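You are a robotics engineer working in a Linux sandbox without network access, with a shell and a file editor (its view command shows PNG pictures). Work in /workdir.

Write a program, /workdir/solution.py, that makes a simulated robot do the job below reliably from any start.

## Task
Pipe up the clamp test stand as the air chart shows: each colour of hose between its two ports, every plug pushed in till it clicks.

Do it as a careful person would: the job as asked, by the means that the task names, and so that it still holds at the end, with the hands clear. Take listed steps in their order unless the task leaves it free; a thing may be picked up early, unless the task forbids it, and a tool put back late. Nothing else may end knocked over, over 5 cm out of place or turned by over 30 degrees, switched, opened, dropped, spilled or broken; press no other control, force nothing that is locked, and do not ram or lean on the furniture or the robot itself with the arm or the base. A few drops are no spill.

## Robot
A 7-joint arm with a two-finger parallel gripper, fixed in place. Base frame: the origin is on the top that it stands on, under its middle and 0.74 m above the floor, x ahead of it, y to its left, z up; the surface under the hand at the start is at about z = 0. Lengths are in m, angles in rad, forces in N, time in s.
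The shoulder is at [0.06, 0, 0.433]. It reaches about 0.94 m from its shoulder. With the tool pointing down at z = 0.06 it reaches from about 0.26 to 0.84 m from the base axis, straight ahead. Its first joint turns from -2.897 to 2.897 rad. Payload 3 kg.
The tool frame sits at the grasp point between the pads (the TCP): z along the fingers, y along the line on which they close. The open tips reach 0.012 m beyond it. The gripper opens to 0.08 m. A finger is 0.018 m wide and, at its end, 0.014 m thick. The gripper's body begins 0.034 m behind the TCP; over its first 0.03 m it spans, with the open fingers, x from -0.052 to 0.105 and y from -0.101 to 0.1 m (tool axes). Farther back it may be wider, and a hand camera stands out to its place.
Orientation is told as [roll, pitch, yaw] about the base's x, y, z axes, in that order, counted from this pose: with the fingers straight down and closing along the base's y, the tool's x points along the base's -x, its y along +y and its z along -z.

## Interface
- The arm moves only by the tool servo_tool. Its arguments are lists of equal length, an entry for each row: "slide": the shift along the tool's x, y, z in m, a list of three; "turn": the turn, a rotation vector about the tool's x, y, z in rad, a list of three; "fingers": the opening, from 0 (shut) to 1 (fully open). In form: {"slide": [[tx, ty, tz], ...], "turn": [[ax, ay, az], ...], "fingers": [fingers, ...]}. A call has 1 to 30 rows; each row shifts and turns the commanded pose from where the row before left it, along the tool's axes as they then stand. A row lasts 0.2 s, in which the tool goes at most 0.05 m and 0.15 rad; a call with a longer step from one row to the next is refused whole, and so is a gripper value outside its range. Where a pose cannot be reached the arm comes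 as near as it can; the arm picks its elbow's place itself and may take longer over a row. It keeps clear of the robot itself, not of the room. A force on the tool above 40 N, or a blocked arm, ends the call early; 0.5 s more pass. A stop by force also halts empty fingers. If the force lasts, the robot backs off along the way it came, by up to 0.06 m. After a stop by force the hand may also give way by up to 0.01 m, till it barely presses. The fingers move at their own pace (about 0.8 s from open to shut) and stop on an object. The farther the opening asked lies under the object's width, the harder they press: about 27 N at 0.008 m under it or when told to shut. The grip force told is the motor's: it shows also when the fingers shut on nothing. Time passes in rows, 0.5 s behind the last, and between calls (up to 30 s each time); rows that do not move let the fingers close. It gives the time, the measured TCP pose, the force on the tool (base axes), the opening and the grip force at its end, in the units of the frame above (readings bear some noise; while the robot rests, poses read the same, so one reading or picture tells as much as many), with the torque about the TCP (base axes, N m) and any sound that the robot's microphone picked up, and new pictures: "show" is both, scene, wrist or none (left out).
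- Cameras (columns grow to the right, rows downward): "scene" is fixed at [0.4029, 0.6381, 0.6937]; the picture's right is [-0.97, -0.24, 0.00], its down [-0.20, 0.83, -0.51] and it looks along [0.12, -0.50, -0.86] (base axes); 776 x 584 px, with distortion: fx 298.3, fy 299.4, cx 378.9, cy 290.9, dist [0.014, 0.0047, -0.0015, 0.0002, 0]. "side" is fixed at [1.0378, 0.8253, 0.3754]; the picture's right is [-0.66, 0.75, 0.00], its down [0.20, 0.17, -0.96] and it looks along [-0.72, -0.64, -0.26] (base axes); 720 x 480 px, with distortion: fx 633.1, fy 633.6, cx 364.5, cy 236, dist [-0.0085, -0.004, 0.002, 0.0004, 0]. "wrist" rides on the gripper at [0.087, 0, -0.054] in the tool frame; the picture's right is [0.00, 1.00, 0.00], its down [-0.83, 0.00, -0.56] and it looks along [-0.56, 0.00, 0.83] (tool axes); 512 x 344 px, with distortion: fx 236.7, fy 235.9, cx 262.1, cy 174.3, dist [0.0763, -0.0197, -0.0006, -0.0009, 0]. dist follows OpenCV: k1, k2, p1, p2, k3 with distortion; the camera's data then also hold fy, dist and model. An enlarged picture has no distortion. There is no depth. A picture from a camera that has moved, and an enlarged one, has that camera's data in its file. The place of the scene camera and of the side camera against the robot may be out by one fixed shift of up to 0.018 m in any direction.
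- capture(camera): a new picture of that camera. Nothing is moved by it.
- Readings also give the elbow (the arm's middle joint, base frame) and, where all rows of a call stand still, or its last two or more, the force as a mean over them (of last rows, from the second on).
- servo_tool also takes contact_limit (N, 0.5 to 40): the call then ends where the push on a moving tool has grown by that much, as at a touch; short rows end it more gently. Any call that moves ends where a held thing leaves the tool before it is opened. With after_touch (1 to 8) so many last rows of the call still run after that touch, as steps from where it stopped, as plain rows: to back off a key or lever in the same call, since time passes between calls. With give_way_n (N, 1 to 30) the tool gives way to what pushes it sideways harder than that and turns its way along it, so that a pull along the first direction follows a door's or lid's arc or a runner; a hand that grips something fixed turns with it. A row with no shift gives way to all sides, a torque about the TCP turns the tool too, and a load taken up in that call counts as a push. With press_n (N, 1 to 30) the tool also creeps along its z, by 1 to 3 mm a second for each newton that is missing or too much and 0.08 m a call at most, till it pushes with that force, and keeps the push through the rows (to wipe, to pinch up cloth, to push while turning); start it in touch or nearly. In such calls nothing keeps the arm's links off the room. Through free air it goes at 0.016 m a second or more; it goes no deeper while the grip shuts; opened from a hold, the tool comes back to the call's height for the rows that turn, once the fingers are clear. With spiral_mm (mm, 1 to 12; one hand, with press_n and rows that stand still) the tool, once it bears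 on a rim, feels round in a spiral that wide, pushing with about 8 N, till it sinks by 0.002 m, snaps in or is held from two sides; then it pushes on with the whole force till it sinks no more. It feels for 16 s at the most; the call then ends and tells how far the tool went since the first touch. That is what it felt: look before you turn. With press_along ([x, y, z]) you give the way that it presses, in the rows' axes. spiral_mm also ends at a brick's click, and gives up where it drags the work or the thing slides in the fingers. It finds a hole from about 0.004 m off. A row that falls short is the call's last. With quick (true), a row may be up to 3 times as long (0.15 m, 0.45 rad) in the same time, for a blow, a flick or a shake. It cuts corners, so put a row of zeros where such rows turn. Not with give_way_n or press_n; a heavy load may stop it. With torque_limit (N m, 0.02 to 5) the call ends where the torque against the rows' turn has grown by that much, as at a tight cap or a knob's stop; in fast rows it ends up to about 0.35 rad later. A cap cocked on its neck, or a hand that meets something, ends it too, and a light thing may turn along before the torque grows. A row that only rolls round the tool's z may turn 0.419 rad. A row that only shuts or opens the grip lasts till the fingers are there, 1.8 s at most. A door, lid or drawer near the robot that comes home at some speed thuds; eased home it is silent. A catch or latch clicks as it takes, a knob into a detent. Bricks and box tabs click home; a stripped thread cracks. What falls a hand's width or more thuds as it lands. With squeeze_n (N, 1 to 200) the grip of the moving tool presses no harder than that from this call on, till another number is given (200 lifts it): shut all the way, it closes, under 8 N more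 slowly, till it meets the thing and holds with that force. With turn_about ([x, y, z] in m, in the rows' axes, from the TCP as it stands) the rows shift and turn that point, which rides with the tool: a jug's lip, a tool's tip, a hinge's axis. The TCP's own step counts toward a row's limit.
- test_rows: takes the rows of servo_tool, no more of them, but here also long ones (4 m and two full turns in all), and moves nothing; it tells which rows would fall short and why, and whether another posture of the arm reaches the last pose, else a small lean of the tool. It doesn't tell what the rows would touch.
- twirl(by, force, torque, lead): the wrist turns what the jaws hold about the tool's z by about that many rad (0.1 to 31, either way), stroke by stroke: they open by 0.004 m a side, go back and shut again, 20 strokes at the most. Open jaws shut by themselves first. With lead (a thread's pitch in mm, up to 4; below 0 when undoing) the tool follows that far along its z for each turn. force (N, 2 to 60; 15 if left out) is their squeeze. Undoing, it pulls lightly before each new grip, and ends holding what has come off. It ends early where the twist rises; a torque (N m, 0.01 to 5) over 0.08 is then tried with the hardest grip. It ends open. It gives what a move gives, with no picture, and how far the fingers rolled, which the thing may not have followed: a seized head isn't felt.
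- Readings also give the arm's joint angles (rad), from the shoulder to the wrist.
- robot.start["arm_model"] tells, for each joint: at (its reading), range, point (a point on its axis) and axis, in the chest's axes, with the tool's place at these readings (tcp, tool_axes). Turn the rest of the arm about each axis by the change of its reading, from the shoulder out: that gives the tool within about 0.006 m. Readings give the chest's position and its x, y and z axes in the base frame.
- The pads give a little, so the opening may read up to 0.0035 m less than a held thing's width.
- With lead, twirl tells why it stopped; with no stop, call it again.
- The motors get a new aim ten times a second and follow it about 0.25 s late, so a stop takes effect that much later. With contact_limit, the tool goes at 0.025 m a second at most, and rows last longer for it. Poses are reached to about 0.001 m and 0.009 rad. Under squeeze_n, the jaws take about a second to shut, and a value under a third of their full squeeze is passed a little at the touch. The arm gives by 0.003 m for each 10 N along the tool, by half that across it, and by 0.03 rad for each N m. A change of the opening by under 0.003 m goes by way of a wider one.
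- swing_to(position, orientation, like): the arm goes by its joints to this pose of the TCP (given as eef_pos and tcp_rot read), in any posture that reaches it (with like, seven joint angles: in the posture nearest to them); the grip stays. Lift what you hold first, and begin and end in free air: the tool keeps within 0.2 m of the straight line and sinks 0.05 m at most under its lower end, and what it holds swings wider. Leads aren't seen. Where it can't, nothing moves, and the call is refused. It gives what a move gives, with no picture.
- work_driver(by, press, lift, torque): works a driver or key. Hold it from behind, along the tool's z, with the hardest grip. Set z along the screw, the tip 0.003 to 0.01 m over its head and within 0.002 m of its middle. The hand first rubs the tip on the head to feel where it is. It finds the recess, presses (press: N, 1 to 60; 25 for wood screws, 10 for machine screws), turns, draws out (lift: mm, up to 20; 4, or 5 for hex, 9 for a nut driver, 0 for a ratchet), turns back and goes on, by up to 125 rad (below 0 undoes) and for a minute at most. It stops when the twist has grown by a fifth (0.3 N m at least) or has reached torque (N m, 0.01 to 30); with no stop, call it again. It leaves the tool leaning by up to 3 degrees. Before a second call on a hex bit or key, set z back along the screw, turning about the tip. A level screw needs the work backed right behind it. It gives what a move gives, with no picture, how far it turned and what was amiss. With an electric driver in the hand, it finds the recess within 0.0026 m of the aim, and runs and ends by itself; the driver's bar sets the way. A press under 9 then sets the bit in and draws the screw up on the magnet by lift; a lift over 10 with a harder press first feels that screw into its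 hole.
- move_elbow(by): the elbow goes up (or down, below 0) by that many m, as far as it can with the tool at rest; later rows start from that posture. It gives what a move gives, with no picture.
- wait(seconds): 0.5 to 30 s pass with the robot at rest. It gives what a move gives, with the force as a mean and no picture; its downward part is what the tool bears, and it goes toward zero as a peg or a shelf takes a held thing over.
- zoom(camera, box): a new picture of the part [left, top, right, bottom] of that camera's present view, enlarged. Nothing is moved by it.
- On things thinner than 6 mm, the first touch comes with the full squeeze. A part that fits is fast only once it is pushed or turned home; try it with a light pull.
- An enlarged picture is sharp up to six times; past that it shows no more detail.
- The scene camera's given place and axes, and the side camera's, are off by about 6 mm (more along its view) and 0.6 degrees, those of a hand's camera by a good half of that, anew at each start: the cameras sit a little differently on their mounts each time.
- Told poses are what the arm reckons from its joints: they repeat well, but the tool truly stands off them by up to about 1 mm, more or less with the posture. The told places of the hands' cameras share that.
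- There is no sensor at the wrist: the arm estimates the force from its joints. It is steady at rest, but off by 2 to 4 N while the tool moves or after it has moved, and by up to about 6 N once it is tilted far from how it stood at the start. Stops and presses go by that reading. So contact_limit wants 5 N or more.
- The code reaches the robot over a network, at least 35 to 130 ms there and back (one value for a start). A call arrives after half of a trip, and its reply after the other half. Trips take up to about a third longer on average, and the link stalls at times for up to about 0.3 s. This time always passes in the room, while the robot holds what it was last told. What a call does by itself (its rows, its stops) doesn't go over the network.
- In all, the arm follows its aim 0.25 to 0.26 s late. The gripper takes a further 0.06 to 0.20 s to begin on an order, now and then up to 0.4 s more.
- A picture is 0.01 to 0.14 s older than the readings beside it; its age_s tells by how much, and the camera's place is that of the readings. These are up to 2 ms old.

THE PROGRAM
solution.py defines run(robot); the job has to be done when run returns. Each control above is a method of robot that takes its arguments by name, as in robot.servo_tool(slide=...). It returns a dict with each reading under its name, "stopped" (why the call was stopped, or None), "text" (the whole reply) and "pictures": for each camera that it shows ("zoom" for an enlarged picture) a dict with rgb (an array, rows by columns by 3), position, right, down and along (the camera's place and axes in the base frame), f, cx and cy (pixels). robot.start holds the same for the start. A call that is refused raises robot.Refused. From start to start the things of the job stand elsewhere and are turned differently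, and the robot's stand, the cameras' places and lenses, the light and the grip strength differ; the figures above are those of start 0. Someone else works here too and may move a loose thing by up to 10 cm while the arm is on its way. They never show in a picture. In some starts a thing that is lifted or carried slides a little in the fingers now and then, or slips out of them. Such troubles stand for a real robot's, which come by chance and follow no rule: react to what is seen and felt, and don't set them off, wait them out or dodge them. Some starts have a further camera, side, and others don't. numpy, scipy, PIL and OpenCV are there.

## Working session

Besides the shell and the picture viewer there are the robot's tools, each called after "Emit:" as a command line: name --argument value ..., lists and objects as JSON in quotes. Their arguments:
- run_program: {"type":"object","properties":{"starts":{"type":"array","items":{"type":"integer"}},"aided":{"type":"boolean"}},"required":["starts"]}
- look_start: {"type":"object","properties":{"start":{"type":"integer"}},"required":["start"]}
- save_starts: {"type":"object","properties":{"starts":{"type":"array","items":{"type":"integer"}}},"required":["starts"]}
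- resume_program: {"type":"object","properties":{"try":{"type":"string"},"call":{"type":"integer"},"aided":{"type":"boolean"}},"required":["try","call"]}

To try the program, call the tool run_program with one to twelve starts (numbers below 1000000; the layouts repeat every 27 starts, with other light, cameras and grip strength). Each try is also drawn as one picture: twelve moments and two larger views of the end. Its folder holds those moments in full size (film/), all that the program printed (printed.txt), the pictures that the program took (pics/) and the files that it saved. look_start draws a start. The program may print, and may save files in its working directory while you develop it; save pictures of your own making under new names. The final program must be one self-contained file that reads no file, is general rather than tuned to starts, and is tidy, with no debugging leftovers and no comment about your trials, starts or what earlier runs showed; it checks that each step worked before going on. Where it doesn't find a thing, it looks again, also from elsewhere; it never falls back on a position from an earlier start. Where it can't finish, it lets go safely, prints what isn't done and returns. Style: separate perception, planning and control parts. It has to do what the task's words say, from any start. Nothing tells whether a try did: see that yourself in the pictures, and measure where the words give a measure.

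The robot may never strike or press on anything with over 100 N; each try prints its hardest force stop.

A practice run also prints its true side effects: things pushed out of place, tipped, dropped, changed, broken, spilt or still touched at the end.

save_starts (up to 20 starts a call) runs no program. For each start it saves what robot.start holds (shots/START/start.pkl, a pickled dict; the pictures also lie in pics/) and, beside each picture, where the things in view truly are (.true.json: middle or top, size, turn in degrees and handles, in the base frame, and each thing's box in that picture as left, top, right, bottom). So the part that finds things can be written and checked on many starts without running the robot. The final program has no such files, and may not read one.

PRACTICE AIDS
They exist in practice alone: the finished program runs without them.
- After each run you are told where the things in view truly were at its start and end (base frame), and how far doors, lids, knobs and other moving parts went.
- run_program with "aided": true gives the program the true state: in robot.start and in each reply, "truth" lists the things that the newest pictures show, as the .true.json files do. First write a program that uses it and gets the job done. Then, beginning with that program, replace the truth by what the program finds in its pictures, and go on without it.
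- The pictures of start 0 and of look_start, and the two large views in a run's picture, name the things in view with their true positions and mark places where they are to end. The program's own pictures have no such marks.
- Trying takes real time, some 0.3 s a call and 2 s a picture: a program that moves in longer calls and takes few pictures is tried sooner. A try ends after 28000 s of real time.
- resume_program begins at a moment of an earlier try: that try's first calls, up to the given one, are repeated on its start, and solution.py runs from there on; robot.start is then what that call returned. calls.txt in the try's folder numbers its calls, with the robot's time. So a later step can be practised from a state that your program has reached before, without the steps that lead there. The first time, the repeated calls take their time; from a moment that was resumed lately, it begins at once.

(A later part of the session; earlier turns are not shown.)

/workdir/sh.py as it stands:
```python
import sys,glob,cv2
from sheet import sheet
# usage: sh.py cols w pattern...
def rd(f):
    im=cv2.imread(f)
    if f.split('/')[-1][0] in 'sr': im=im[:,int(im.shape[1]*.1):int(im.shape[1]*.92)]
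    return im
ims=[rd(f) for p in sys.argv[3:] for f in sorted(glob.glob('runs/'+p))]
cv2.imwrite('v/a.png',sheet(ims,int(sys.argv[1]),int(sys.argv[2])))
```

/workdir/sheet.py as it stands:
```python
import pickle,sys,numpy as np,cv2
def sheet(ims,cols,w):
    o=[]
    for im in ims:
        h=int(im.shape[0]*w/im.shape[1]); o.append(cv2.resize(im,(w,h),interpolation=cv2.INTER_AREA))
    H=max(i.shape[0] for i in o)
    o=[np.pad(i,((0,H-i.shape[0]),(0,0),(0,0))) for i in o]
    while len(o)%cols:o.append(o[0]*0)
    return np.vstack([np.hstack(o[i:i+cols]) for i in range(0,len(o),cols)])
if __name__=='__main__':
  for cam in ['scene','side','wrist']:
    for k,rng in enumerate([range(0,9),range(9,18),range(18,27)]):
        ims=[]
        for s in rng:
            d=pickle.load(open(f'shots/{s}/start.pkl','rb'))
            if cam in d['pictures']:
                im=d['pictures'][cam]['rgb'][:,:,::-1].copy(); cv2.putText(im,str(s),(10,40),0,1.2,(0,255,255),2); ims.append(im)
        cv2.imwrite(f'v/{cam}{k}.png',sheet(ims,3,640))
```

View /workdir/v/a.png

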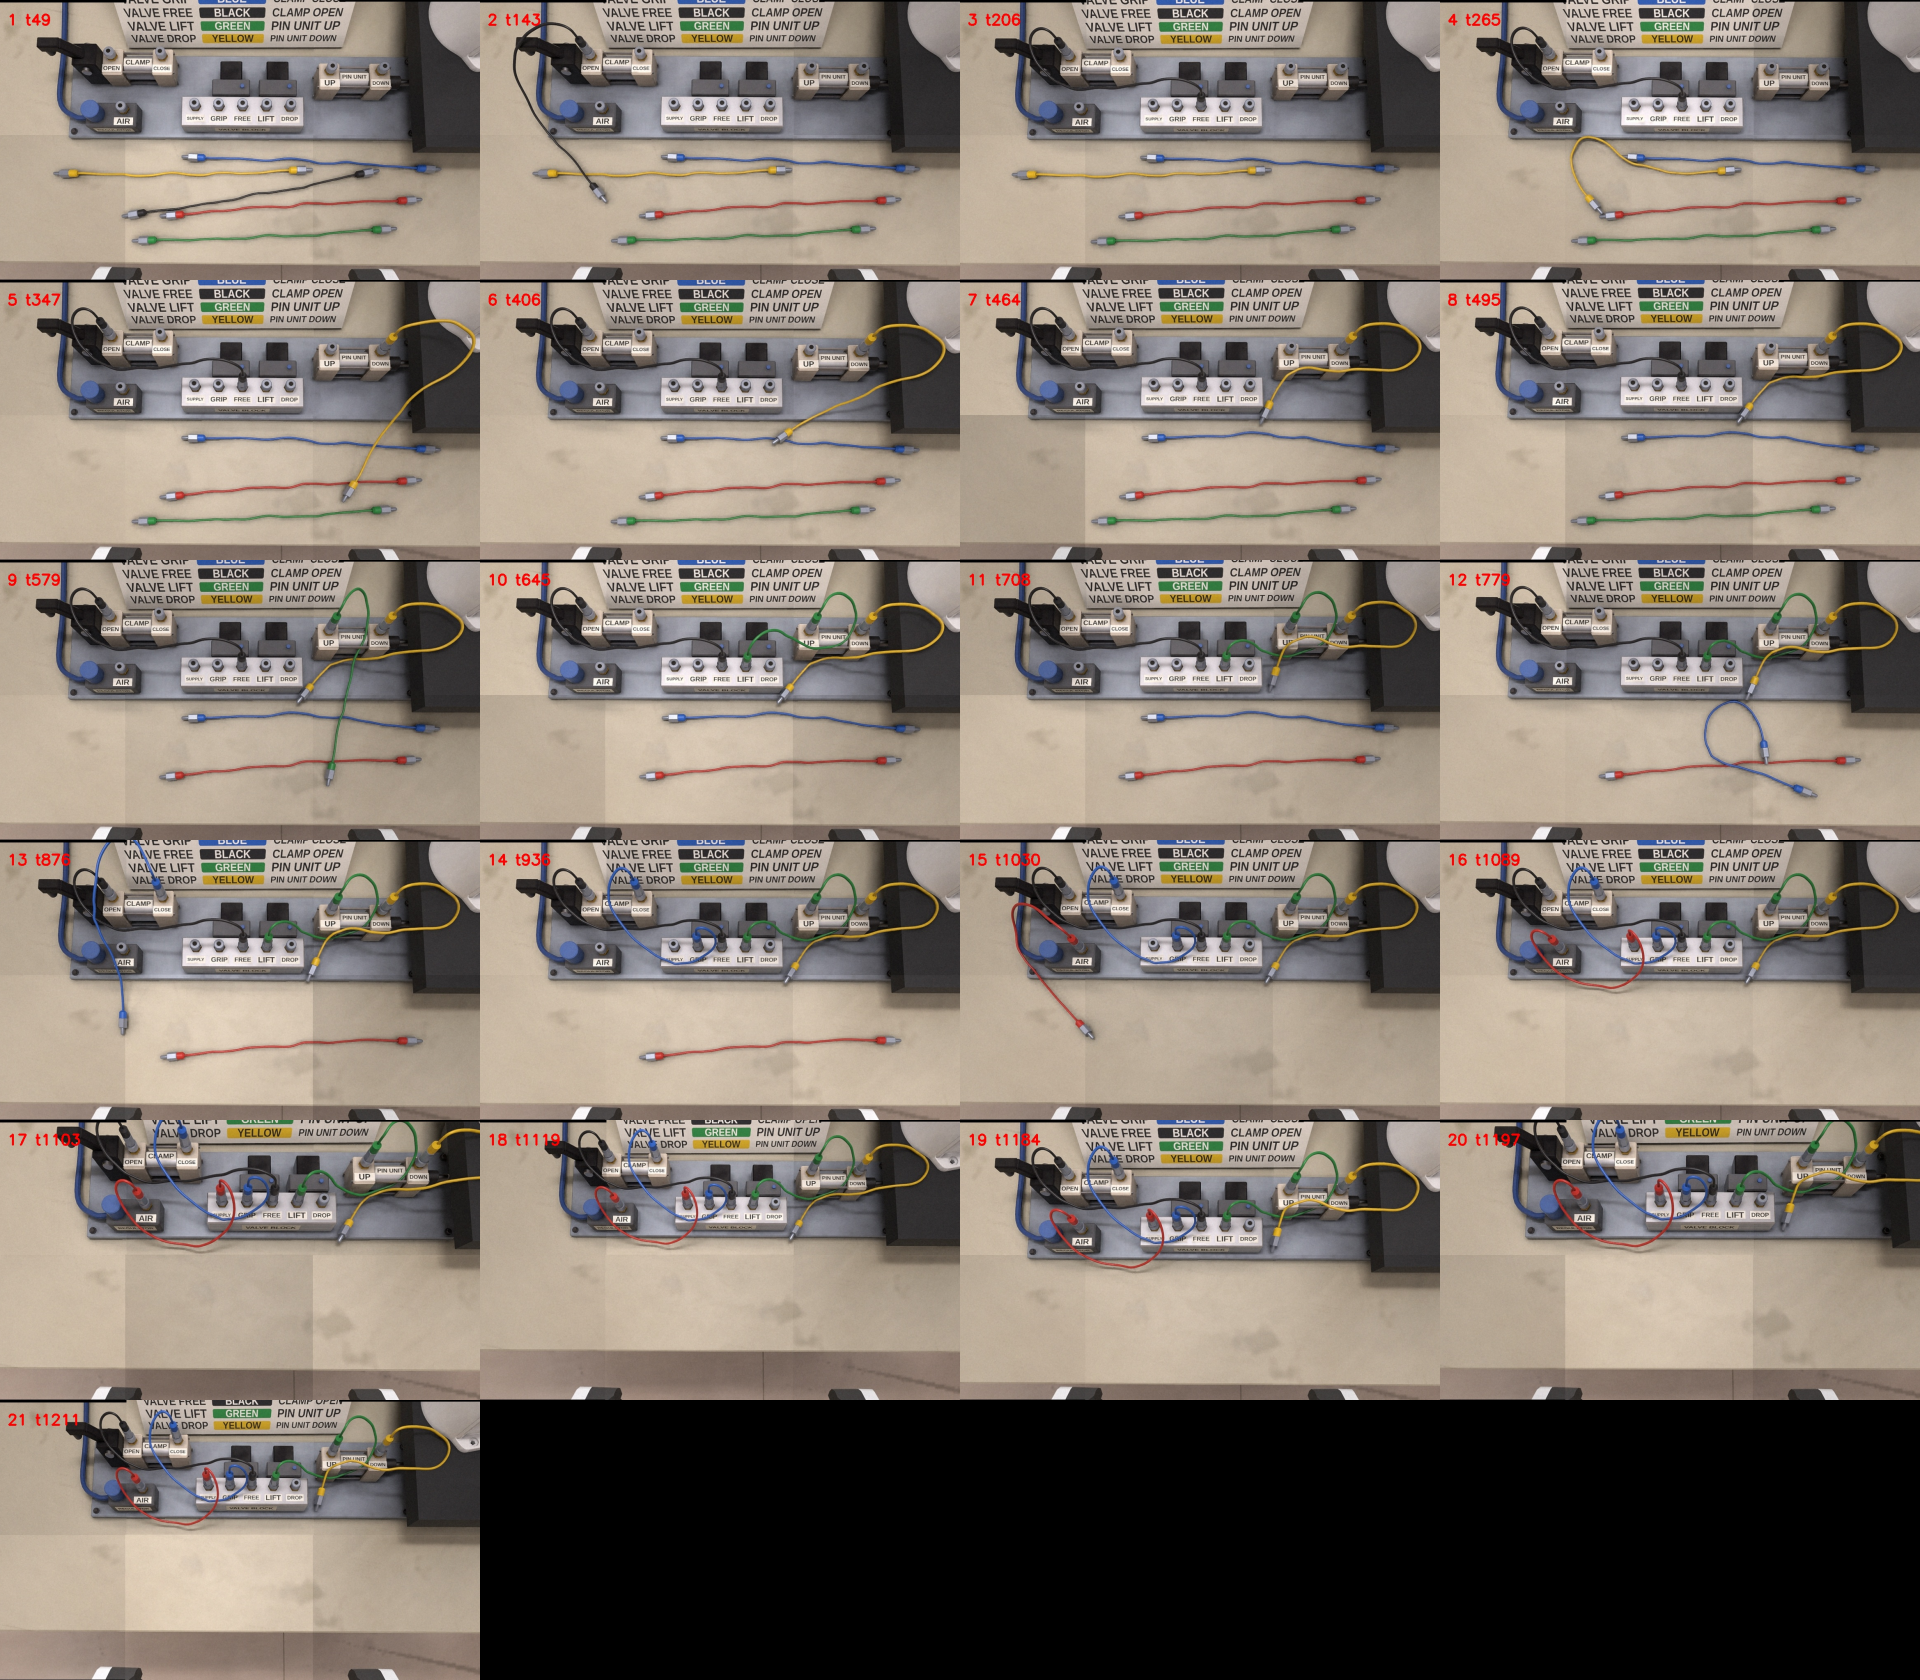

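```bash
cd /workdir && awk '$1>340 && $1<500' runs/018_start54/log.txt | cut -c1-220
```

```text
 342.9 c270     swing [0.5401, 0.2178, 0.4374] h270 l22 F [-0.5, 0.2, -0.3] w 0.08   
 343.8 c271     servo [0.5397, 0.2181, 0.4374] h270 l22 F [-0.3, 0.1, -0.4] w 0.08   
 346.6 c278     swing [0.4291, 0.3697, 0.4227] h270 l40 F [1.2, -0.5, 1.0] w 0.08   
 347.4 c279     servo [0.4296, 0.3699, 0.4224] h270 l40 F [0.9, 0.5, 0.5] w 0.08   
 347.4 c285 survey 5 red 191  {'yellow'} [0.119 0.29  0.007] h-177 t0 [0.559 0.322 0.007] h9 t0
 347.4 c285 survey 5 blue 183   [0.522 0.212 0.009] h0 t0
 347.4 c285 survey 5 green 353   [0.609 0.368 0.007] h6 t0 [0.167 0.344 0.007] h-177 t0
 347.4 c285 survey 5 yellow 215 {'pin unit DOWN'}  [0.233 0.309 0.011] h57 t0
 347.4 c285 < next_grasp . . -> Grasp(5.5 yellow Pose([0.2142 0.2814 0.026 ] h246 l25.0) PINCH tail 0.17)
 347.4 c285 > take_hose
 353.7 c286     servo [0.4297, 0.3698, 0.4224] h270 l40 F [0.6, 0.4, 0.2] w 0.0178   
 356.1 c287     swing [0.2142, 0.2815, 0.2393] h243 l26 F [1.1, 1.0, 0.0] w 0.0178   
 357.4 c288     swing [0.2147, 0.2813, 0.1529] h243 l26 F [0.8, -0.1, 0.3] w 0.0178   
 358.7 c289     swing [0.2149, 0.2813, 0.0657] h245 l25 F [0.2, 0.3, 0.6] w 0.0178   
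 362.7 c290     servo [0.2144, 0.2816, 0.0262] h245 l25 F [-0.2, -0.1, 1.2] w 0.0178   
 364.0 c291     servo [0.2144, 0.2817, 0.0262] h245 l25 F [-0.3, -0.2, 1.1] w 0.0024   
 364.0 c291 > draw_out
 364.0 c291 < find_landing yellow [0.188  0.0665 0.1025] 0.310 [0.4299 0.1277 0.    ] -> Grasp(3.3 yellow Pose([0.3041 0.3096 0.016 ] h85 l45.0) plug tail 0.00)
 368.9 c292     servo [0.2144, 0.2812, 0.1064] h245 l25 F [0.6, 0.8, -0.8] w 0.0024   
 373.6 c293     servo [0.2413, 0.249, 0.1983] h246 l-0 F [-0.7, 0.2, -1.3] w 0.0024   
 375.6 c294     servo [0.2688, 0.2488, 0.1788] h265 l-0 F [-0.6, 0.2, -2.0] w 0.0024   
 382.1 c295     servo [0.2911, 0.1658, 0.0599] h265 l0 F [-0.4, 0.1, -1.2] w 0.0024   
 382.1 c295 > let_go
 383.5 c296     servo [0.2911, 0.1657, 0.0598] h265 l0 F [-0.1, 0.1, -0.8] w 0.0224   
 387.5 c297     servo [0.2925, 0.1665, 0.261] h265 l-1 F [-0.2, -0.3, -1.3] w 0.0224  OFF 0.039  out of reach, approached as far as the arm can: row 11 (row 11: joint 5, 6 at its end (1 is at the shoulder); 
 389.1 c298     servo [0.2924, 0.1666, 0.2609] h265 l-1 F [-0.4, -0.7, -1.4] w 0.0798   
 391.7 c299     swing [0.3112, 0.181, 0.2997] h282 l-19 F [0.2, 0.1, -2.2] w 0.0798   
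 395.6 c300     swing [0.3274, 0.1936, 0.3477] h207 l6 F [0.8, -0.7, -1.0] w 0.0798   
 398.3 c301     swing [0.3597, 0.2179, 0.4367] h270 l22 F [0.7, -0.1, 0.0] w 0.0798   
 399.1 c302     servo [0.3597, 0.2178, 0.4367] h270 l22 F [0.7, 0.1, -0.1] w 0.0798   
 401.8 c309     swing [0.5401, 0.2185, 0.4374] h270 l22 F [0.0, 0.0, -0.4] w 0.0798   
 402.6 c310     servo [0.54, 0.2186, 0.4374] h270 l22 F [0.5, 0.6, -0.8] w 0.0798   
 405.2 c317     swing [0.4297, 0.3694, 0.422] h270 l40 F [0.7, -0.7, 0.9] w 0.0798   
 406.1 c318     servo [0.4298, 0.3691, 0.4233] h270 l40 F [1.1, -0.3, 0.6] w 0.0798   
 406.1 c324 survey 6 red 202   [0.559 0.321 0.007] h6 t0 [0.118 0.289 0.007] h-177 t0
 406.1 c324 survey 6 blue 150   [0.522 0.212 0.007] h0 t0
 406.1 c324 survey 6 green 313   [0.608 0.368 0.007] h6 t0 [0.167 0.343 0.007] h-177 t0
 406.1 c324 survey 6 yellow 223 {'pin unit DOWN'}  [0.316 0.207 0.013] h36 t0
 406.1 c324 < next_grasp . . -> Grasp(7.3 yellow Pose([0.2505 0.1677 0.0296] h204 l25.0) PINCH tail 0.26)
 406.1 c324 > take_hose
 412.2 c325     servo [0.4297, 0.3691, 0.4232] h270 l40 F [0.9, 0.2, 0.2] w 0.0186   
 415.0 c326     swing [0.2506, 0.1677, 0.2392] h216 l26 F [0.3, 1.1, 0.5] w 0.0186   
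 416.4 c327     swing [0.2505, 0.1681, 0.1539] h211 l26 F [0.5, 0.3, -0.2] w 0.0186   
 417.8 c328     swing [0.2508, 0.1679, 0.0693] h204 l25 F [-0.3, -0.1, 0.0] w 0.0186   
 421.8 c329     servo [0.2507, 0.1677, 0.0301] h204 l25 F [0.6, -0.7, -0.6] w 0.0186   
 423.2 c330     servo [0.2507, 0.1677, 0.0301] h204 l25 F [0.6, -1.0, -0.9] w 0.0027   
 423.2 c330 > draw_out
 423.2 c330 < find_landing yellow [0.188  0.0665 0.1025] 0.310 [0.4299 0.1277 0.    ] -> Grasp(3.3 yellow Pose([0.3041 0.3096 0.016 ] h85 l45.0) plug tail 0.00)
 428.0 c331     servo [0.2504, 0.1671, 0.1105] h204 l25 F [0.2, 0.4, -1.2] w 0.0027   
 433.9 c332     servo [0.2559, 0.1372, 0.1788] h204 l5 F [-0.3, 0.6, -1.2] w 0.0027  OFF 0.021  out of reach, approached as far as the arm can: row 5 (row 5: joint 4 at its end (1 is at the shoulder); short
 434.7 c333     servo [0.256, 0.1372, 0.1796] h204 l5 F [0.0, 0.7, -1.8] w 0.0027  OFF 0.105  out of reach, approached as far as the arm can: row 1 (row 1: the arm would meet the robot's body; short by 0.
 439.8 c334     servo [0.2846, 0.0777, 0.0899] h265 l-0 F [-0.8, -0.3, -0.3] w 0.0027   
 439.8 c334 > let_go
 441.0 c335     servo [0.2846, 0.0777, 0.0899] h265 l-0 F [-1.0, -0.1, -0.4] w 0.0218   
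 445.5 c336     servo [0.2844, 0.0766, 0.2525] h265 l0 F [0.0, 0.1, -2.6] w 0.0218  OFF 0.048  out of reach, approached as far as the arm can: row 9 (row 9: joint 6, 7 at its end (1 is at the shoulder); sh
 447.0 c337     servo [0.2844, 0.0769, 0.2525] h265 l-0 F [0.2, 0.0, -2.4] w 0.0795   
 451.4 c338     swing [0.3071, 0.1146, 0.2959] h360 l-16 F [-0.1, -0.6, -2.0] w 0.0795   
 453.2 c339     swing [0.3231, 0.1489, 0.3437] h332 l-0 F [0.5, 0.0, -1.8] w 0.0795   
 456.0 c340     swing [0.3597, 0.218, 0.4372] h270 l22 F [1.0, 0.2, -1.1] w 0.0795   
 456.8 c341     servo [0.3598, 0.2179, 0.4372] h270 l22 F [1.1, 0.1, -0.9] w 0.0795   
 459.7 c348     swing [0.5398, 0.2184, 0.4371] h270 l22 F [0.7, -1.0, -0.2] w 0.0795   
 460.6 c349     servo [0.5399, 0.2183, 0.4371] h270 l22 F [0.7, -0.9, -0.5] w 0.0795   
 463.3 c356     swing [0.4298, 0.3699, 0.4229] h270 l40 F [1.4, -0.7, 0.4] w 0.0795   
 464.1 c357     servo [0.4299, 0.3698, 0.4228] h270 l40 F [1.7, -0.7, 0.4] w 0.0795   
 464.1 c363 survey 7 red 192   [0.559 0.321 0.007] h6 t0 [0.118 0.289 0.007] h-177 t0
 464.1 c363 survey 7 blue 185   [0.52  0.212 0.007] h0 t0
 464.1 c363 survey 7 green 344   [0.609 0.368 0.007] h6 t0 [0.167 0.344 0.007] h-177 t0
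 464.1 c363 survey 7 yellow 220 {'pin unit DOWN'}  [0.312 0.167 0.025] h66 t0
 464.1 c363 < next_grasp . . -> Grasp(8.5 yellow Pose([0.2984 0.137  0.0458] h212 l25.0) PINCH tail 0.26)
 464.1 c363 > take_hose
 469.3 c364     servo [0.4299, 0.3698, 0.4228] h270 l40 F [1.7, -0.7, 0.3] w 0.0182   
 472.0 c365     swing [0.2989, 0.1377, 0.2392] h216 l26 F [1.2, 1.0, 0.1] w 0.0182   
 473.7 c366     swing [0.299, 0.1375, 0.0856] h212 l25 F [-0.7, -0.8, 0.5] w 0.0182   
 477.8 c367     servo [0.2984, 0.1369, 0.0465] h212 l25 F [0.9, -0.5, 0.4] w 0.0182   
 479.2 c368     servo [0.2983, 0.1369, 0.0464] h212 l25 F [0.7, -0.3, 0.4] w 0.0   
 479.2 c368 !! take_hose the fingers missed the hose
 479.2 c368 > let_go
 480.6 c369     servo [0.2983, 0.1369, 0.0464] h212 l25 F [0.5, 0.0, 0.1] w 0.0221   
 483.9 c370     servo [0.2978, 0.1365, 0.3003] h212 l25 F [-0.6, -0.3, -1.9] w 0.0221   
 485.5 c371     servo [0.298, 0.1367, 0.3006] h212 l25 F [-0.3, -0.2, -1.3] w 0.08   
 487.3 c372     swing [0.3596, 0.2181, 0.4379] h270 l22 F [0.5, -0.6, -0.4] w 0.08   
 488.2 c373     servo [0.3595, 0.2179, 0.4375] h270 l22 F [0.7, -0.5, 0.1] w 0.08   
 491.1 c380     swing [0.5401, 0.218, 0.437] h270 l22 F [-0.8, 0.5, -0.9] w 0.08   
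 492.0 c381     servo [0.54, 0.218, 0.4371] h270 l22 F [0.2, 1.0, -0.6] w 0.08   
 494.5 c388     swing [0.4292, 0.3698, 0.422] h270 l40 F [0.2, -0.8, 0.7] w 0.08   
 495.3 c389     servo [0.4294, 0.3697, 0.4225] h270 l40 F [0.2, -1.0, 0.1] w 0.08   
 495.3 c395 survey 8 red 186   [0.559 0.321 0.007] h6 t0 [0.117 0.29  0.007] h180 t0
 495.3 c395 survey 8 blue 191   [0.521 0.211 0.007] h0 t0
 495.3 c395 survey 8 green 364   [0.609 0.368 0.007] h3 t0 [0.168 0.344 0.007] h-177 t0
 495.3 c395 survey 8 yellow 199 {'pin unit DOWN'}  [0.312 0.166 0.019] h54 t0
 495.3 c395 < next_grasp . . -> Grasp(10.0 green Pose([0.6008 0.3675 0.016 ] h363 l45.0) plug tail 0.00)
 495.3 c395 > take_plug
```

```bash
cd /workdir && python sh.py 4 480 '018_start57/r*.jpg'
```

```text
(no output)
```

View /workdir/v/a.png

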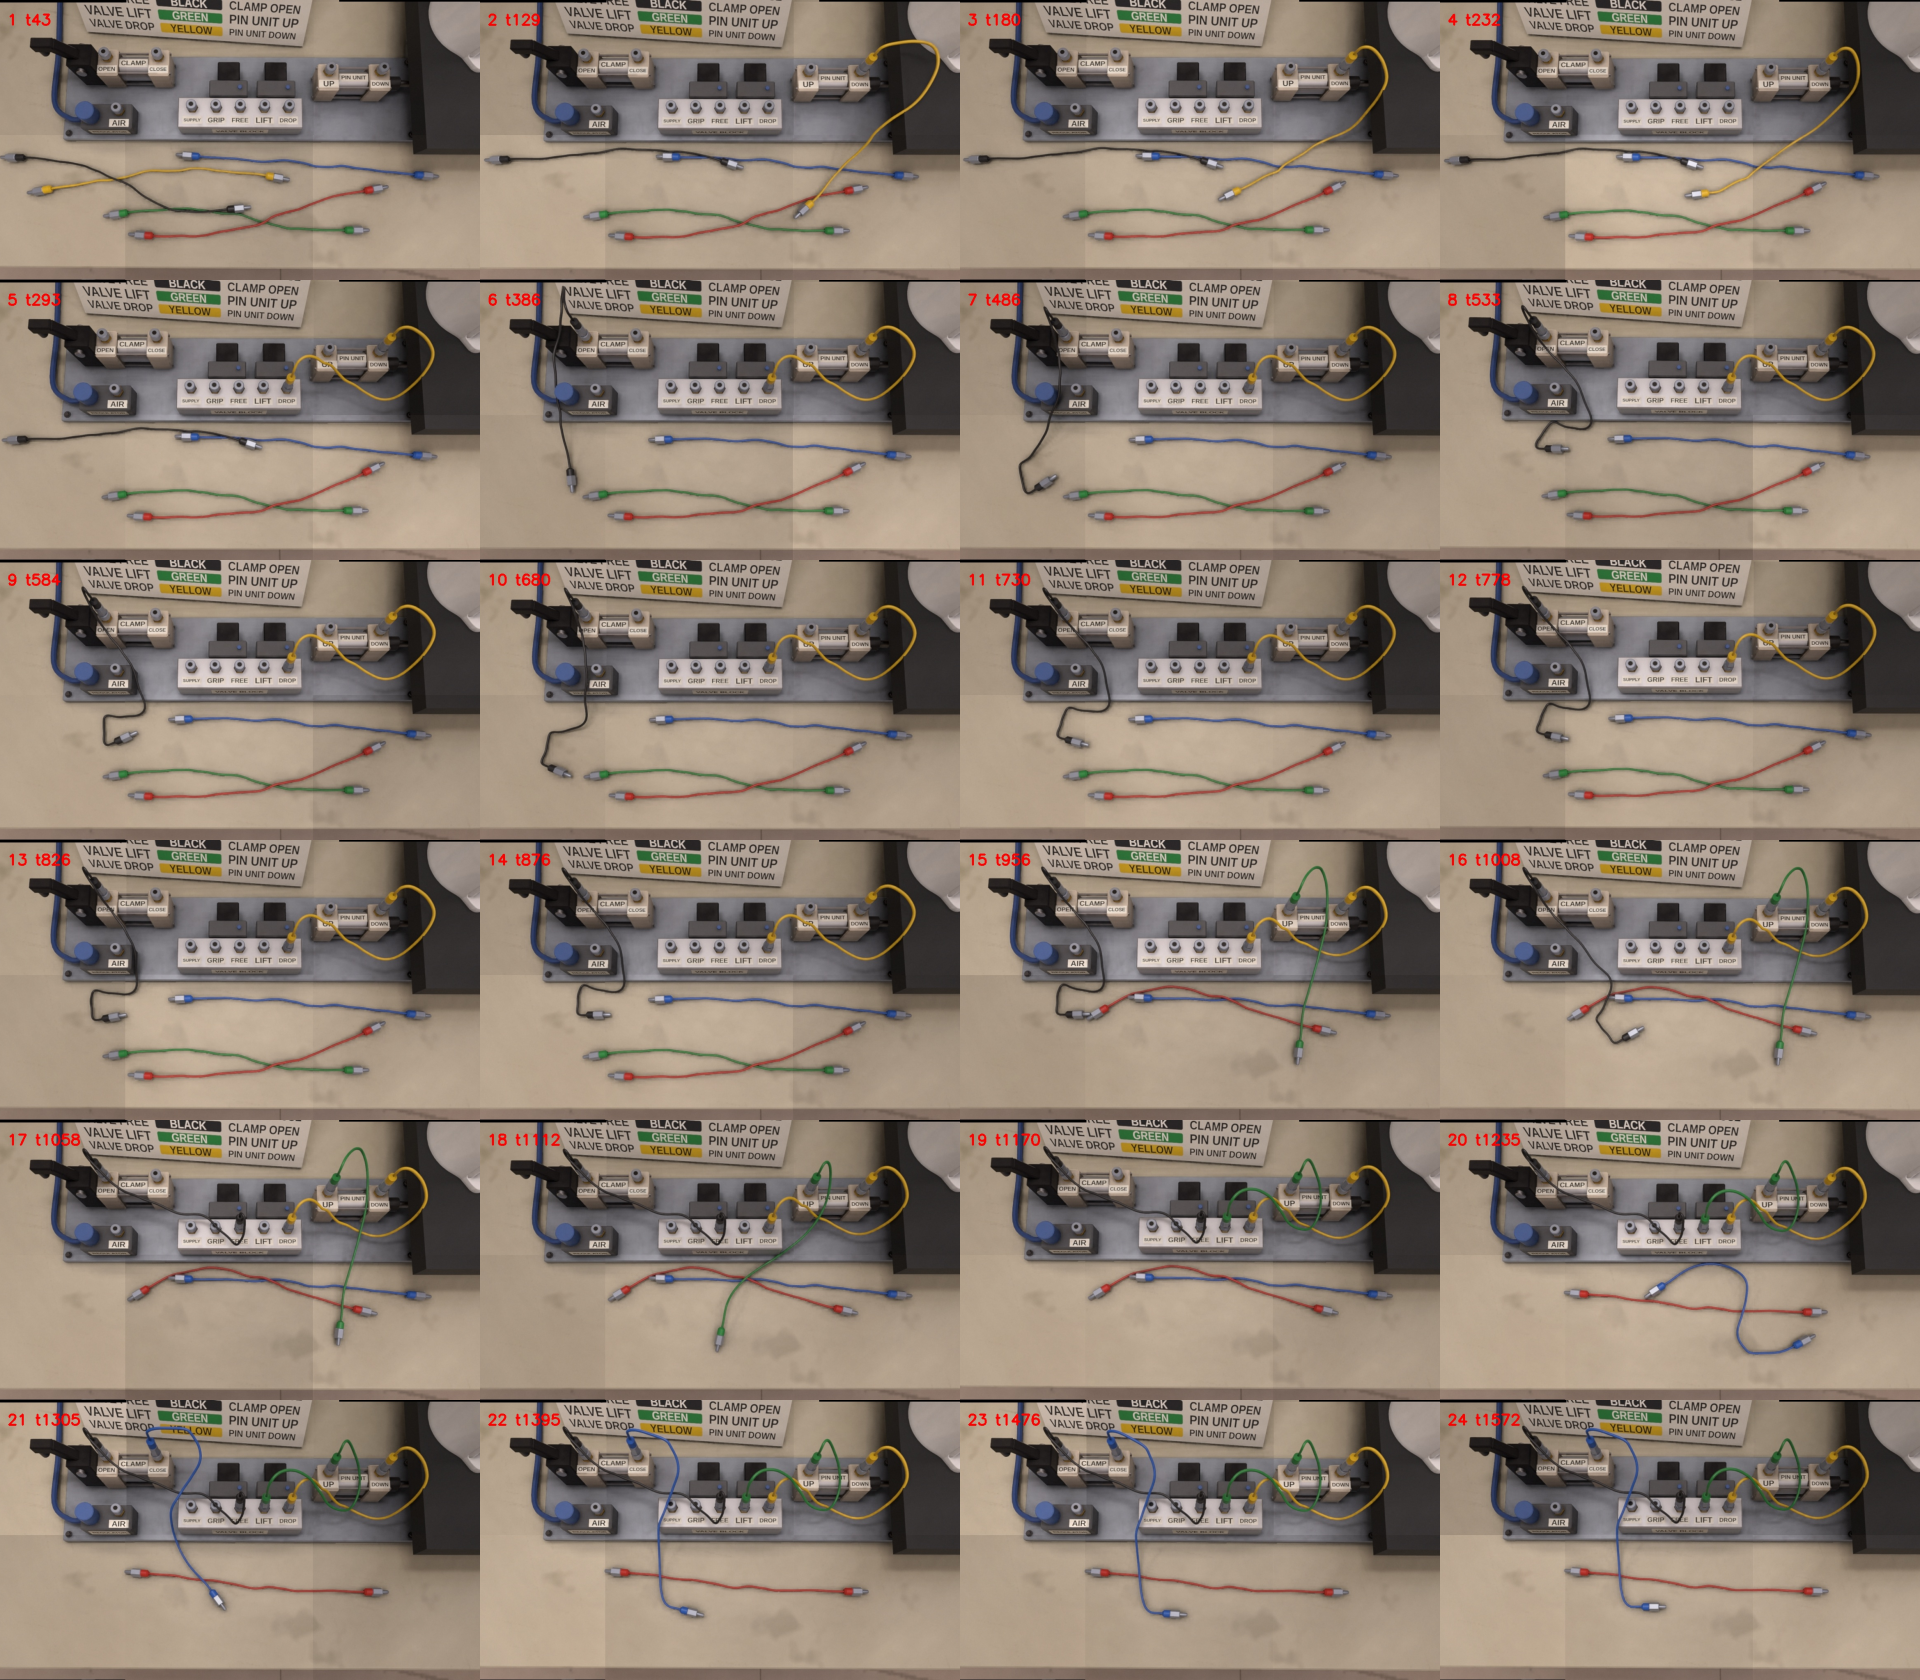

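```bash
cd /workdir && awk '$1>385 && $1<475' runs/018_start57/log.txt | cut -c1-220
```

```text
 385.8 c324     servo [0.4292, 0.3677, 0.4223] h270 l40 F [-1.2, -2.6, -0.2] w 0.0801   
 385.8 c330 survey 6 red 228   [0.608 0.349 0.007] h-3 t0 [0.181 0.263 0.007] h-159 t0
 385.8 c330 survey 6 blue 222   [0.539 0.208 0.007] h3 t0
 385.8 c330 survey 6 black 217 {'clamp OPEN'} {'blue'} [0.701 0.284 0.007] h96 t0
 385.8 c330 survey 6 green 255  {'red'} [0.657 0.311 0.007] h9 t0 [0.215 0.339 0.007] h180 t0
 385.8 c330 < next_grasp . . -> Grasp(0.6 black Pose([0.7017 0.2762 0.016 ] h96 l41.0) plug tail 0.00)
 385.8 c330 > take_plug
 390.2 c331     servo [0.4292, 0.3677, 0.4224] h270 l40 F [-0.9, -2.5, -0.1] w 0.0501   
 392.0 c332     swing [0.5662, 0.3226, 0.3319] h202 l7 F [0.2, -1.2, -2.0] w 0.0501   
 394.0 c333     swing [0.7018, 0.2768, 0.2398] h110 l41 F [1.6, 0.5, -1.5] w 0.0501   
 395.3 c334     swing [0.7016, 0.2761, 0.056] h96 l41 F [2.6, 1.3, 1.6] w 0.0501   
 396.1 c335     servo [0.7014, 0.2763, 0.056] h96 l41 F [3.2, 1.5, 1.4] w 0.0501   
 396.1 c336 fit 19 plug_edges q0.66 Part([0.7011 0.2852 0.0079] [-0.133  0.991  0.007]) moved [0.3208 1.0002 0.8524] tool [-24.8   0.4  42.2] ang 49.4 -1.7
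 397.9 c337     servo [0.7023, 0.2766, 0.0367] h97 l42 F [2.9, 3.4, 0.6] w 0.0261   
 399.4 c338     servo [0.702, 0.2774, 0.017] h97 l42 F [2.5, 2.6, 0.8] w 0.0261   
 400.5 c339     servo [0.7021, 0.2773, 0.0171] h98 l42 F [3.0, 3.0, 0.7] w 0.0147   
 402.5 c340     servo [0.7019, 0.2773, 0.0872] h98 l42 F [1.6, 0.9, -1.5] w 0.0147   
 402.5 c341 fit 20 plug_edges q0.52 Part([0.7012 0.2844 0.0777] [-0.151  0.988  0.013]) moved [ 0.0324 -0.8209 -0.1663] tool [-0.6 -0.1 11.6] ang 49.3 -1.0
 402.5 c341 fit 21 plug_edges q0.78 Part([0.7011 0.2847 0.0787] [-0.151  0.986  0.064]) moved [ 0.0069 -0.4927  0.8375] tool [ 0.3 -0.1 11.1] ang 52.2 -1.0
 402.5 c341 > plug_in
 402.5 c341 < second_seat black Part([ 0.0003 -0.0001  0.0111] [ 0.79  -0.018  0.613]) valve FREE Pose([0.7022 0.2772 0.0868] h98 l41.4) -> Pose([0.4296 0.1344 0.075 ] h448 l-52.2)
 404.7 c342     swing [0.7021, 0.2759, 0.2992] h116 l40 F [4.1, 1.9, -0.9] w 0.0147   
 407.1 c343     swing [0.6342, 0.2413, 0.2402] h222 l2 F [0.7, -0.4, 0.1] w 0.0147   
 409.9 c344     swing [0.4982, 0.196, 0.2396] h321 l-1 F [1.5, -1.8, 0.1] w 0.0147   
 411.6 c345     swing [0.4647, 0.1657, 0.2199] h385 l-17 F [1.0, -1.4, -1.1] w 0.0147   
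 413.2 c346     swing [0.4302, 0.1349, 0.2] h440 l-53 F [1.1, -2.8, 1.1] w 0.0147   
 414.4 c347     swing [0.4296, 0.1344, 0.0984] h448 l-52 F [-1.5, -2.8, 1.4] w 0.0147   
 415.1 c348     servo [0.4298, 0.1348, 0.0992] h448 l-52 F [-1.5, -3.2, 1.6] w 0.0147   
 415.1 c349 fit 22 plug_edges q0.63 Part([0.4297 0.1257 0.091 ] [ 0.013  0.001 -1.   ]) moved [ 0.5    -0.1421 -0.9867] tool [ 1.   0.4 11.8] ang 52.3 0.7
 415.1 c349 fit 23 plug_edges q0.70 Part([0.4297 0.125  0.0912] [ 0.011 -0.008 -1.   ]) moved [ 0.4659 -0.8269 -0.7575] tool [ 0.4  0.4 12.2] ang 51.8 0.6
 415.1 c349 fit 24 port_edges q0.55 Part([0.4305 0.1255 0.0586] [ 0. -0.  1.]) moved [ 1.3044 -0.328   0.1425] tool [26.5  1.3 31.7] ang -127.8 0.0
 415.1 c349 < sight valve FREE 448.000 -> Pose([0.4304 0.1342 0.0762] h448 l-52.3)
 416.5 c350     servo [0.4307, 0.134, 0.0918] h448 l-52 F [-1.8, -4.1, 1.1] w 0.0147   
 418.3 c351     servo [0.4306, 0.1349, 0.0846] h448 l-52 F [-1.4, -2.6, 5.7] w 0.0147   
 418.3 c351 < enter . -> True
 420.0 c352     servo [0.4306, 0.1353, 0.0786] h448 l-53 F [-4.0, -2.7, 17.9] w 0.0147   
 420.9 c353     servo [0.4305, 0.1359, 0.0769] h448 l-52 F [-4.4, -2.1, 17.4] w 0.0144   
 421.9 c354     servo [0.4306, 0.1362, 0.0747] h448 l-52 F [-6.3, -0.6, 16.8] w 0.0132   
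 422.8 c355     servo [0.4305, 0.1363, 0.0747] h448 l-53 F [-5.9, -0.6, 21.2] w 0.0132   
 423.8 c356     servo [0.4306, 0.1364, 0.0735] h448 l-53 F [-6.5, -0.4, 24.8] w 0.0132   
 425.1 c357     servo [0.4306, 0.1365, 0.074] h448 l-53 F [-2.0, -2.5, 1.8] w 0.0132   
 427.1 c358     servo [0.4309, 0.1346, 0.1001] h448 l-52 F [-2.3, -4.3, -0.3] w 0.0132   
 427.8 c359     servo [0.4308, 0.1347, 0.1] h448 l-52 F [-2.4, -4.5, -0.3] w 0.0132   
 427.8 c360 fit 25 plug_edges q0.29 Part([0.4306 0.1254 0.0937] [ 0.014 -0.001 -1.   ]) moved [ 0.0935 -0.0707  1.5366] tool [-0.2  0.5 10.9] ang 52.3 0.8
 427.8 c360 fit 26 plug_edges q0.59 Part([0.4309 0.1243 0.0964] [-0.009  0.007 -1.   ]) moved [ 0.333  -1.2374  4.2352] tool [-3.1  0.8 10.2] ang 52.7 -0.5
 427.8 c360 fit 27 port_edges q0.53 Part([0.431  0.1257 0.0587] [-0. -0.  1.]) moved [ 1.718  -0.1829  0.1503] tool [27.6  0.9 32.1] ang -127.7 -0.0
 427.8 c360 < sight valve FREE 448.000 -> Pose([0.4305 0.1356 0.0719] h448 l-52.7)
 429.6 c361     servo [0.4303, 0.1375, 0.0878] h448 l-52 F [-2.3, -2.6, 0.7] w 0.0132   
 431.3 c362     servo [0.4307, 0.1371, 0.0792] h448 l-53 F [-1.4, -5.5, 3.8] w 0.0132   
 431.3 c362 < enter . -> True
 433.1 c363     servo [0.4308, 0.1372, 0.0741] h448 l-53 F [-5.0, -7.3, 18.5] w 0.0132   
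 434.0 c364     servo [0.4308, 0.1376, 0.0734] h448 l-53 F [-5.5, -7.5, 21.4] w 0.0132   
 435.0 c365     servo [0.431, 0.1382, 0.0726] h448 l-53 F [-7.2, -5.7, 24.3] w 0.0132   
 436.3 c366     servo [0.431, 0.1382, 0.0727] h448 l-53 F [-4.0, -5.1, 2.1] w 0.0132   
 438.0 c367     servo [0.4304, 0.1382, 0.0961] h448 l-53 F [-1.6, -3.0, -0.4] w 0.0132   
 438.8 c368     servo [0.4305, 0.1383, 0.0959] h448 l-53 F [-1.7, -2.8, -0.2] w 0.0132   
 438.8 c369 fit 28 plug_edges q0.53 Part([0.4307 0.1273 0.093 ] [ 0.002 -0.002 -1.   ]) moved [-0.3531 -0.0643  0.8473] tool [-3.8  0.5  9.7] ang 52.6 0.1
 438.8 c369 fit 29 plug_edges q0.63 Part([0.4306 0.1276 0.093 ] [ 0.002 -0.043 -0.999]) moved [-0.3803  0.257   0.8495] tool [-3.6  0.4  9.5] ang 50.2 0.2
 438.8 c369 fit 30 port_edges q0.62 Part([0.4309 0.126  0.0578] [-0. -0.  1.]) moved [ 1.6504  0.1149 -0.6809] tool [23.4  0.7 32.1] ang -127.3 -0.0
 438.8 c369 < sight valve FREE 448.000 -> Pose([0.4308 0.1355 0.0706] h448 l-50.2)
 440.3 c370     servo [0.4303, 0.1346, 0.0862] h448 l-50 F [-1.8, -2.6, 1.4] w 0.0132   
 441.8 c371     servo [0.4307, 0.1351, 0.0837] h448 l-50 F [-2.5, -2.6, 1.8] w 0.0132   STOP stopped in row 5: the force on the tool changed by as much as was asked; the commanded pose now lies on the ro
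 441.8 c371 < enter . -> False
 443.0 c372     servo [0.4305, 0.1331, 0.0942] h448 l-50 F [-1.8, -2.9, -1.1] w 0.0132   
 443.7 c373     servo [0.4305, 0.1333, 0.0941] h448 l-50 F [-1.6, -3.0, -1.2] w 0.0132   
 443.7 c374 fit 31 plug_edges q0.48 Part([0.4305 0.1243 0.0909] [-0.001 -0.001 -1.   ]) moved [-0.3391  0.0164 -0.4495] tool [-3.3  0.1  9.7] ang 50.2 -0.0
 443.7 c374 fit 32 plug_edges q0.63 Part([0.4304 0.1231 0.0912] [-0.004 -0.024 -1.   ]) moved [-0.4469 -1.1794 -0.1057] tool [-4.3  0.  10.4] ang 48.9 -0.2
 443.7 c374 fit 33 port_edges q0.47 Part([0.4308 0.1258 0.0588] [ 0. -0.  1.]) moved [ 1.5845 -0.035   0.3318] tool [22.4  0.4 29. ] ang -129.8 0.0
 443.7 c374 < sight valve FREE 448.000 -> Pose([0.4312 0.1365 0.072 ] h448 l-48.9)
 445.3 c375     servo [0.4316, 0.1392, 0.0878] h448 l-49 F [-2.8, -1.9, 0.1] w 0.0132   
 446.9 c376     servo [0.4314, 0.1393, 0.0841] h448 l-49 F [-1.4, -1.8, 1.4] w 0.0132   STOP stopped in row 5: the force on the tool changed by as much as was asked; the commanded pose now lies on the ro
 446.9 c376 < enter . -> False
 448.1 c377     servo [0.4307, 0.1393, 0.096] h448 l-49 F [-0.8, -2.9, -0.3] w 0.0132   
 448.8 c378     servo [0.4308, 0.1393, 0.0959] h448 l-49 F [-0.9, -2.9, -0.4] w 0.0132   
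 448.8 c379 fit 34 plug_edges q0.57 Part([0.4308 0.129  0.0927] [-0.003  0.002 -1.   ]) moved [-0.1102 -0.1004  0.3924] tool [-4.7 -0.1 10.3] ang 49.0 -0.2
 448.8 c379 fit 35 plug_edges q0.60 Part([0.4308 0.1288 0.0927] [-0.003  0.016 -1.   ]) moved [-0.111  -0.2916  0.3813] tool [-4.8 -0.1 10.4] ang 49.8 -0.2
 448.8 c379 fit 36 port_edges q0.45 Part([0.4306 0.1255 0.0589] [ 0. -0.  1.]) moved [ 1.4047 -0.3638  0.366 ] tool [18.5 -0.1 35.2] ang -131.1 0.0
 448.8 c379 < sight valve FREE 448.000 -> Pose([0.4311 0.1363 0.0716] h448 l-49.0)
 450.4 c380     servo [0.431, 0.1328, 0.0873] h448 l-49 F [-1.6, -2.8, 1.3] w 0.0132   
 452.0 c381     servo [0.4312, 0.133, 0.0842] h448 l-49 F [-1.8, -2.4, 1.9] w 0.0132   STOP stopped in row 5: the force on the tool changed by as much as was asked; the commanded pose now lies on the ro
 452.0 c381 < enter . -> False
 453.1 c382     servo [0.4304, 0.1327, 0.0959] h448 l-49 F [-1.1, -2.3, 0.2] w 0.0132   
 453.1 c382 !! plug_in the plug did not go into valve FREE
 453.1 c382 > set_down
 453.1 c382 < find_landing black [0.661  0.0393 0.1025] 0.290 [0.4292 0.1258 0.    ] -> Grasp(1.7 black Pose([0.7278 0.3074 0.016 ] h76 l45.0) plug tail 0.00)
 456.4 c383     swing [0.4312, 0.133, 0.1794] h440 l-49 F [-0.9, -3.0, 0.2] w 0.0132   
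 458.6 c384     swing [0.5058, 0.1767, 0.1897] h357 l-3 F [-1.3, -1.5, 1.0] w 0.0132   
 460.7 c385     swing [0.58, 0.22, 0.1996] h269 l-0 F [0.2, -0.4, -0.3] w 0.0132   
 464.8 c386     swing [0.7285, 0.3078, 0.1601] h84 l45 F [2.4, 0.4, 0.1] w 0.0132   
 466.1 c387     swing [0.7276, 0.3074, 0.0559] h76 l45 F [3.1, 1.9, 1.1] w 0.0132   
 468.0 c388     servo [0.7276, 0.3068, 0.0205] h76 l45 F [2.5, 2.0, 0.0] w 0.0132   
 468.0 c388 > let_go
 469.9 c389     servo [0.7277, 0.3074, 0.0206] h76 l45 F [2.4, 1.5, -0.1] w 0.0219   
 473.2 c390     servo [0.727, 0.3074, 0.2993] h76 l45 F [2.9, 2.6, 0.5] w 0.0216   
 474.8 c391     servo [0.7275, 0.3073, 0.2993] h76 l45 F [3.1, 2.3, 0.2] w 0.0801   
```

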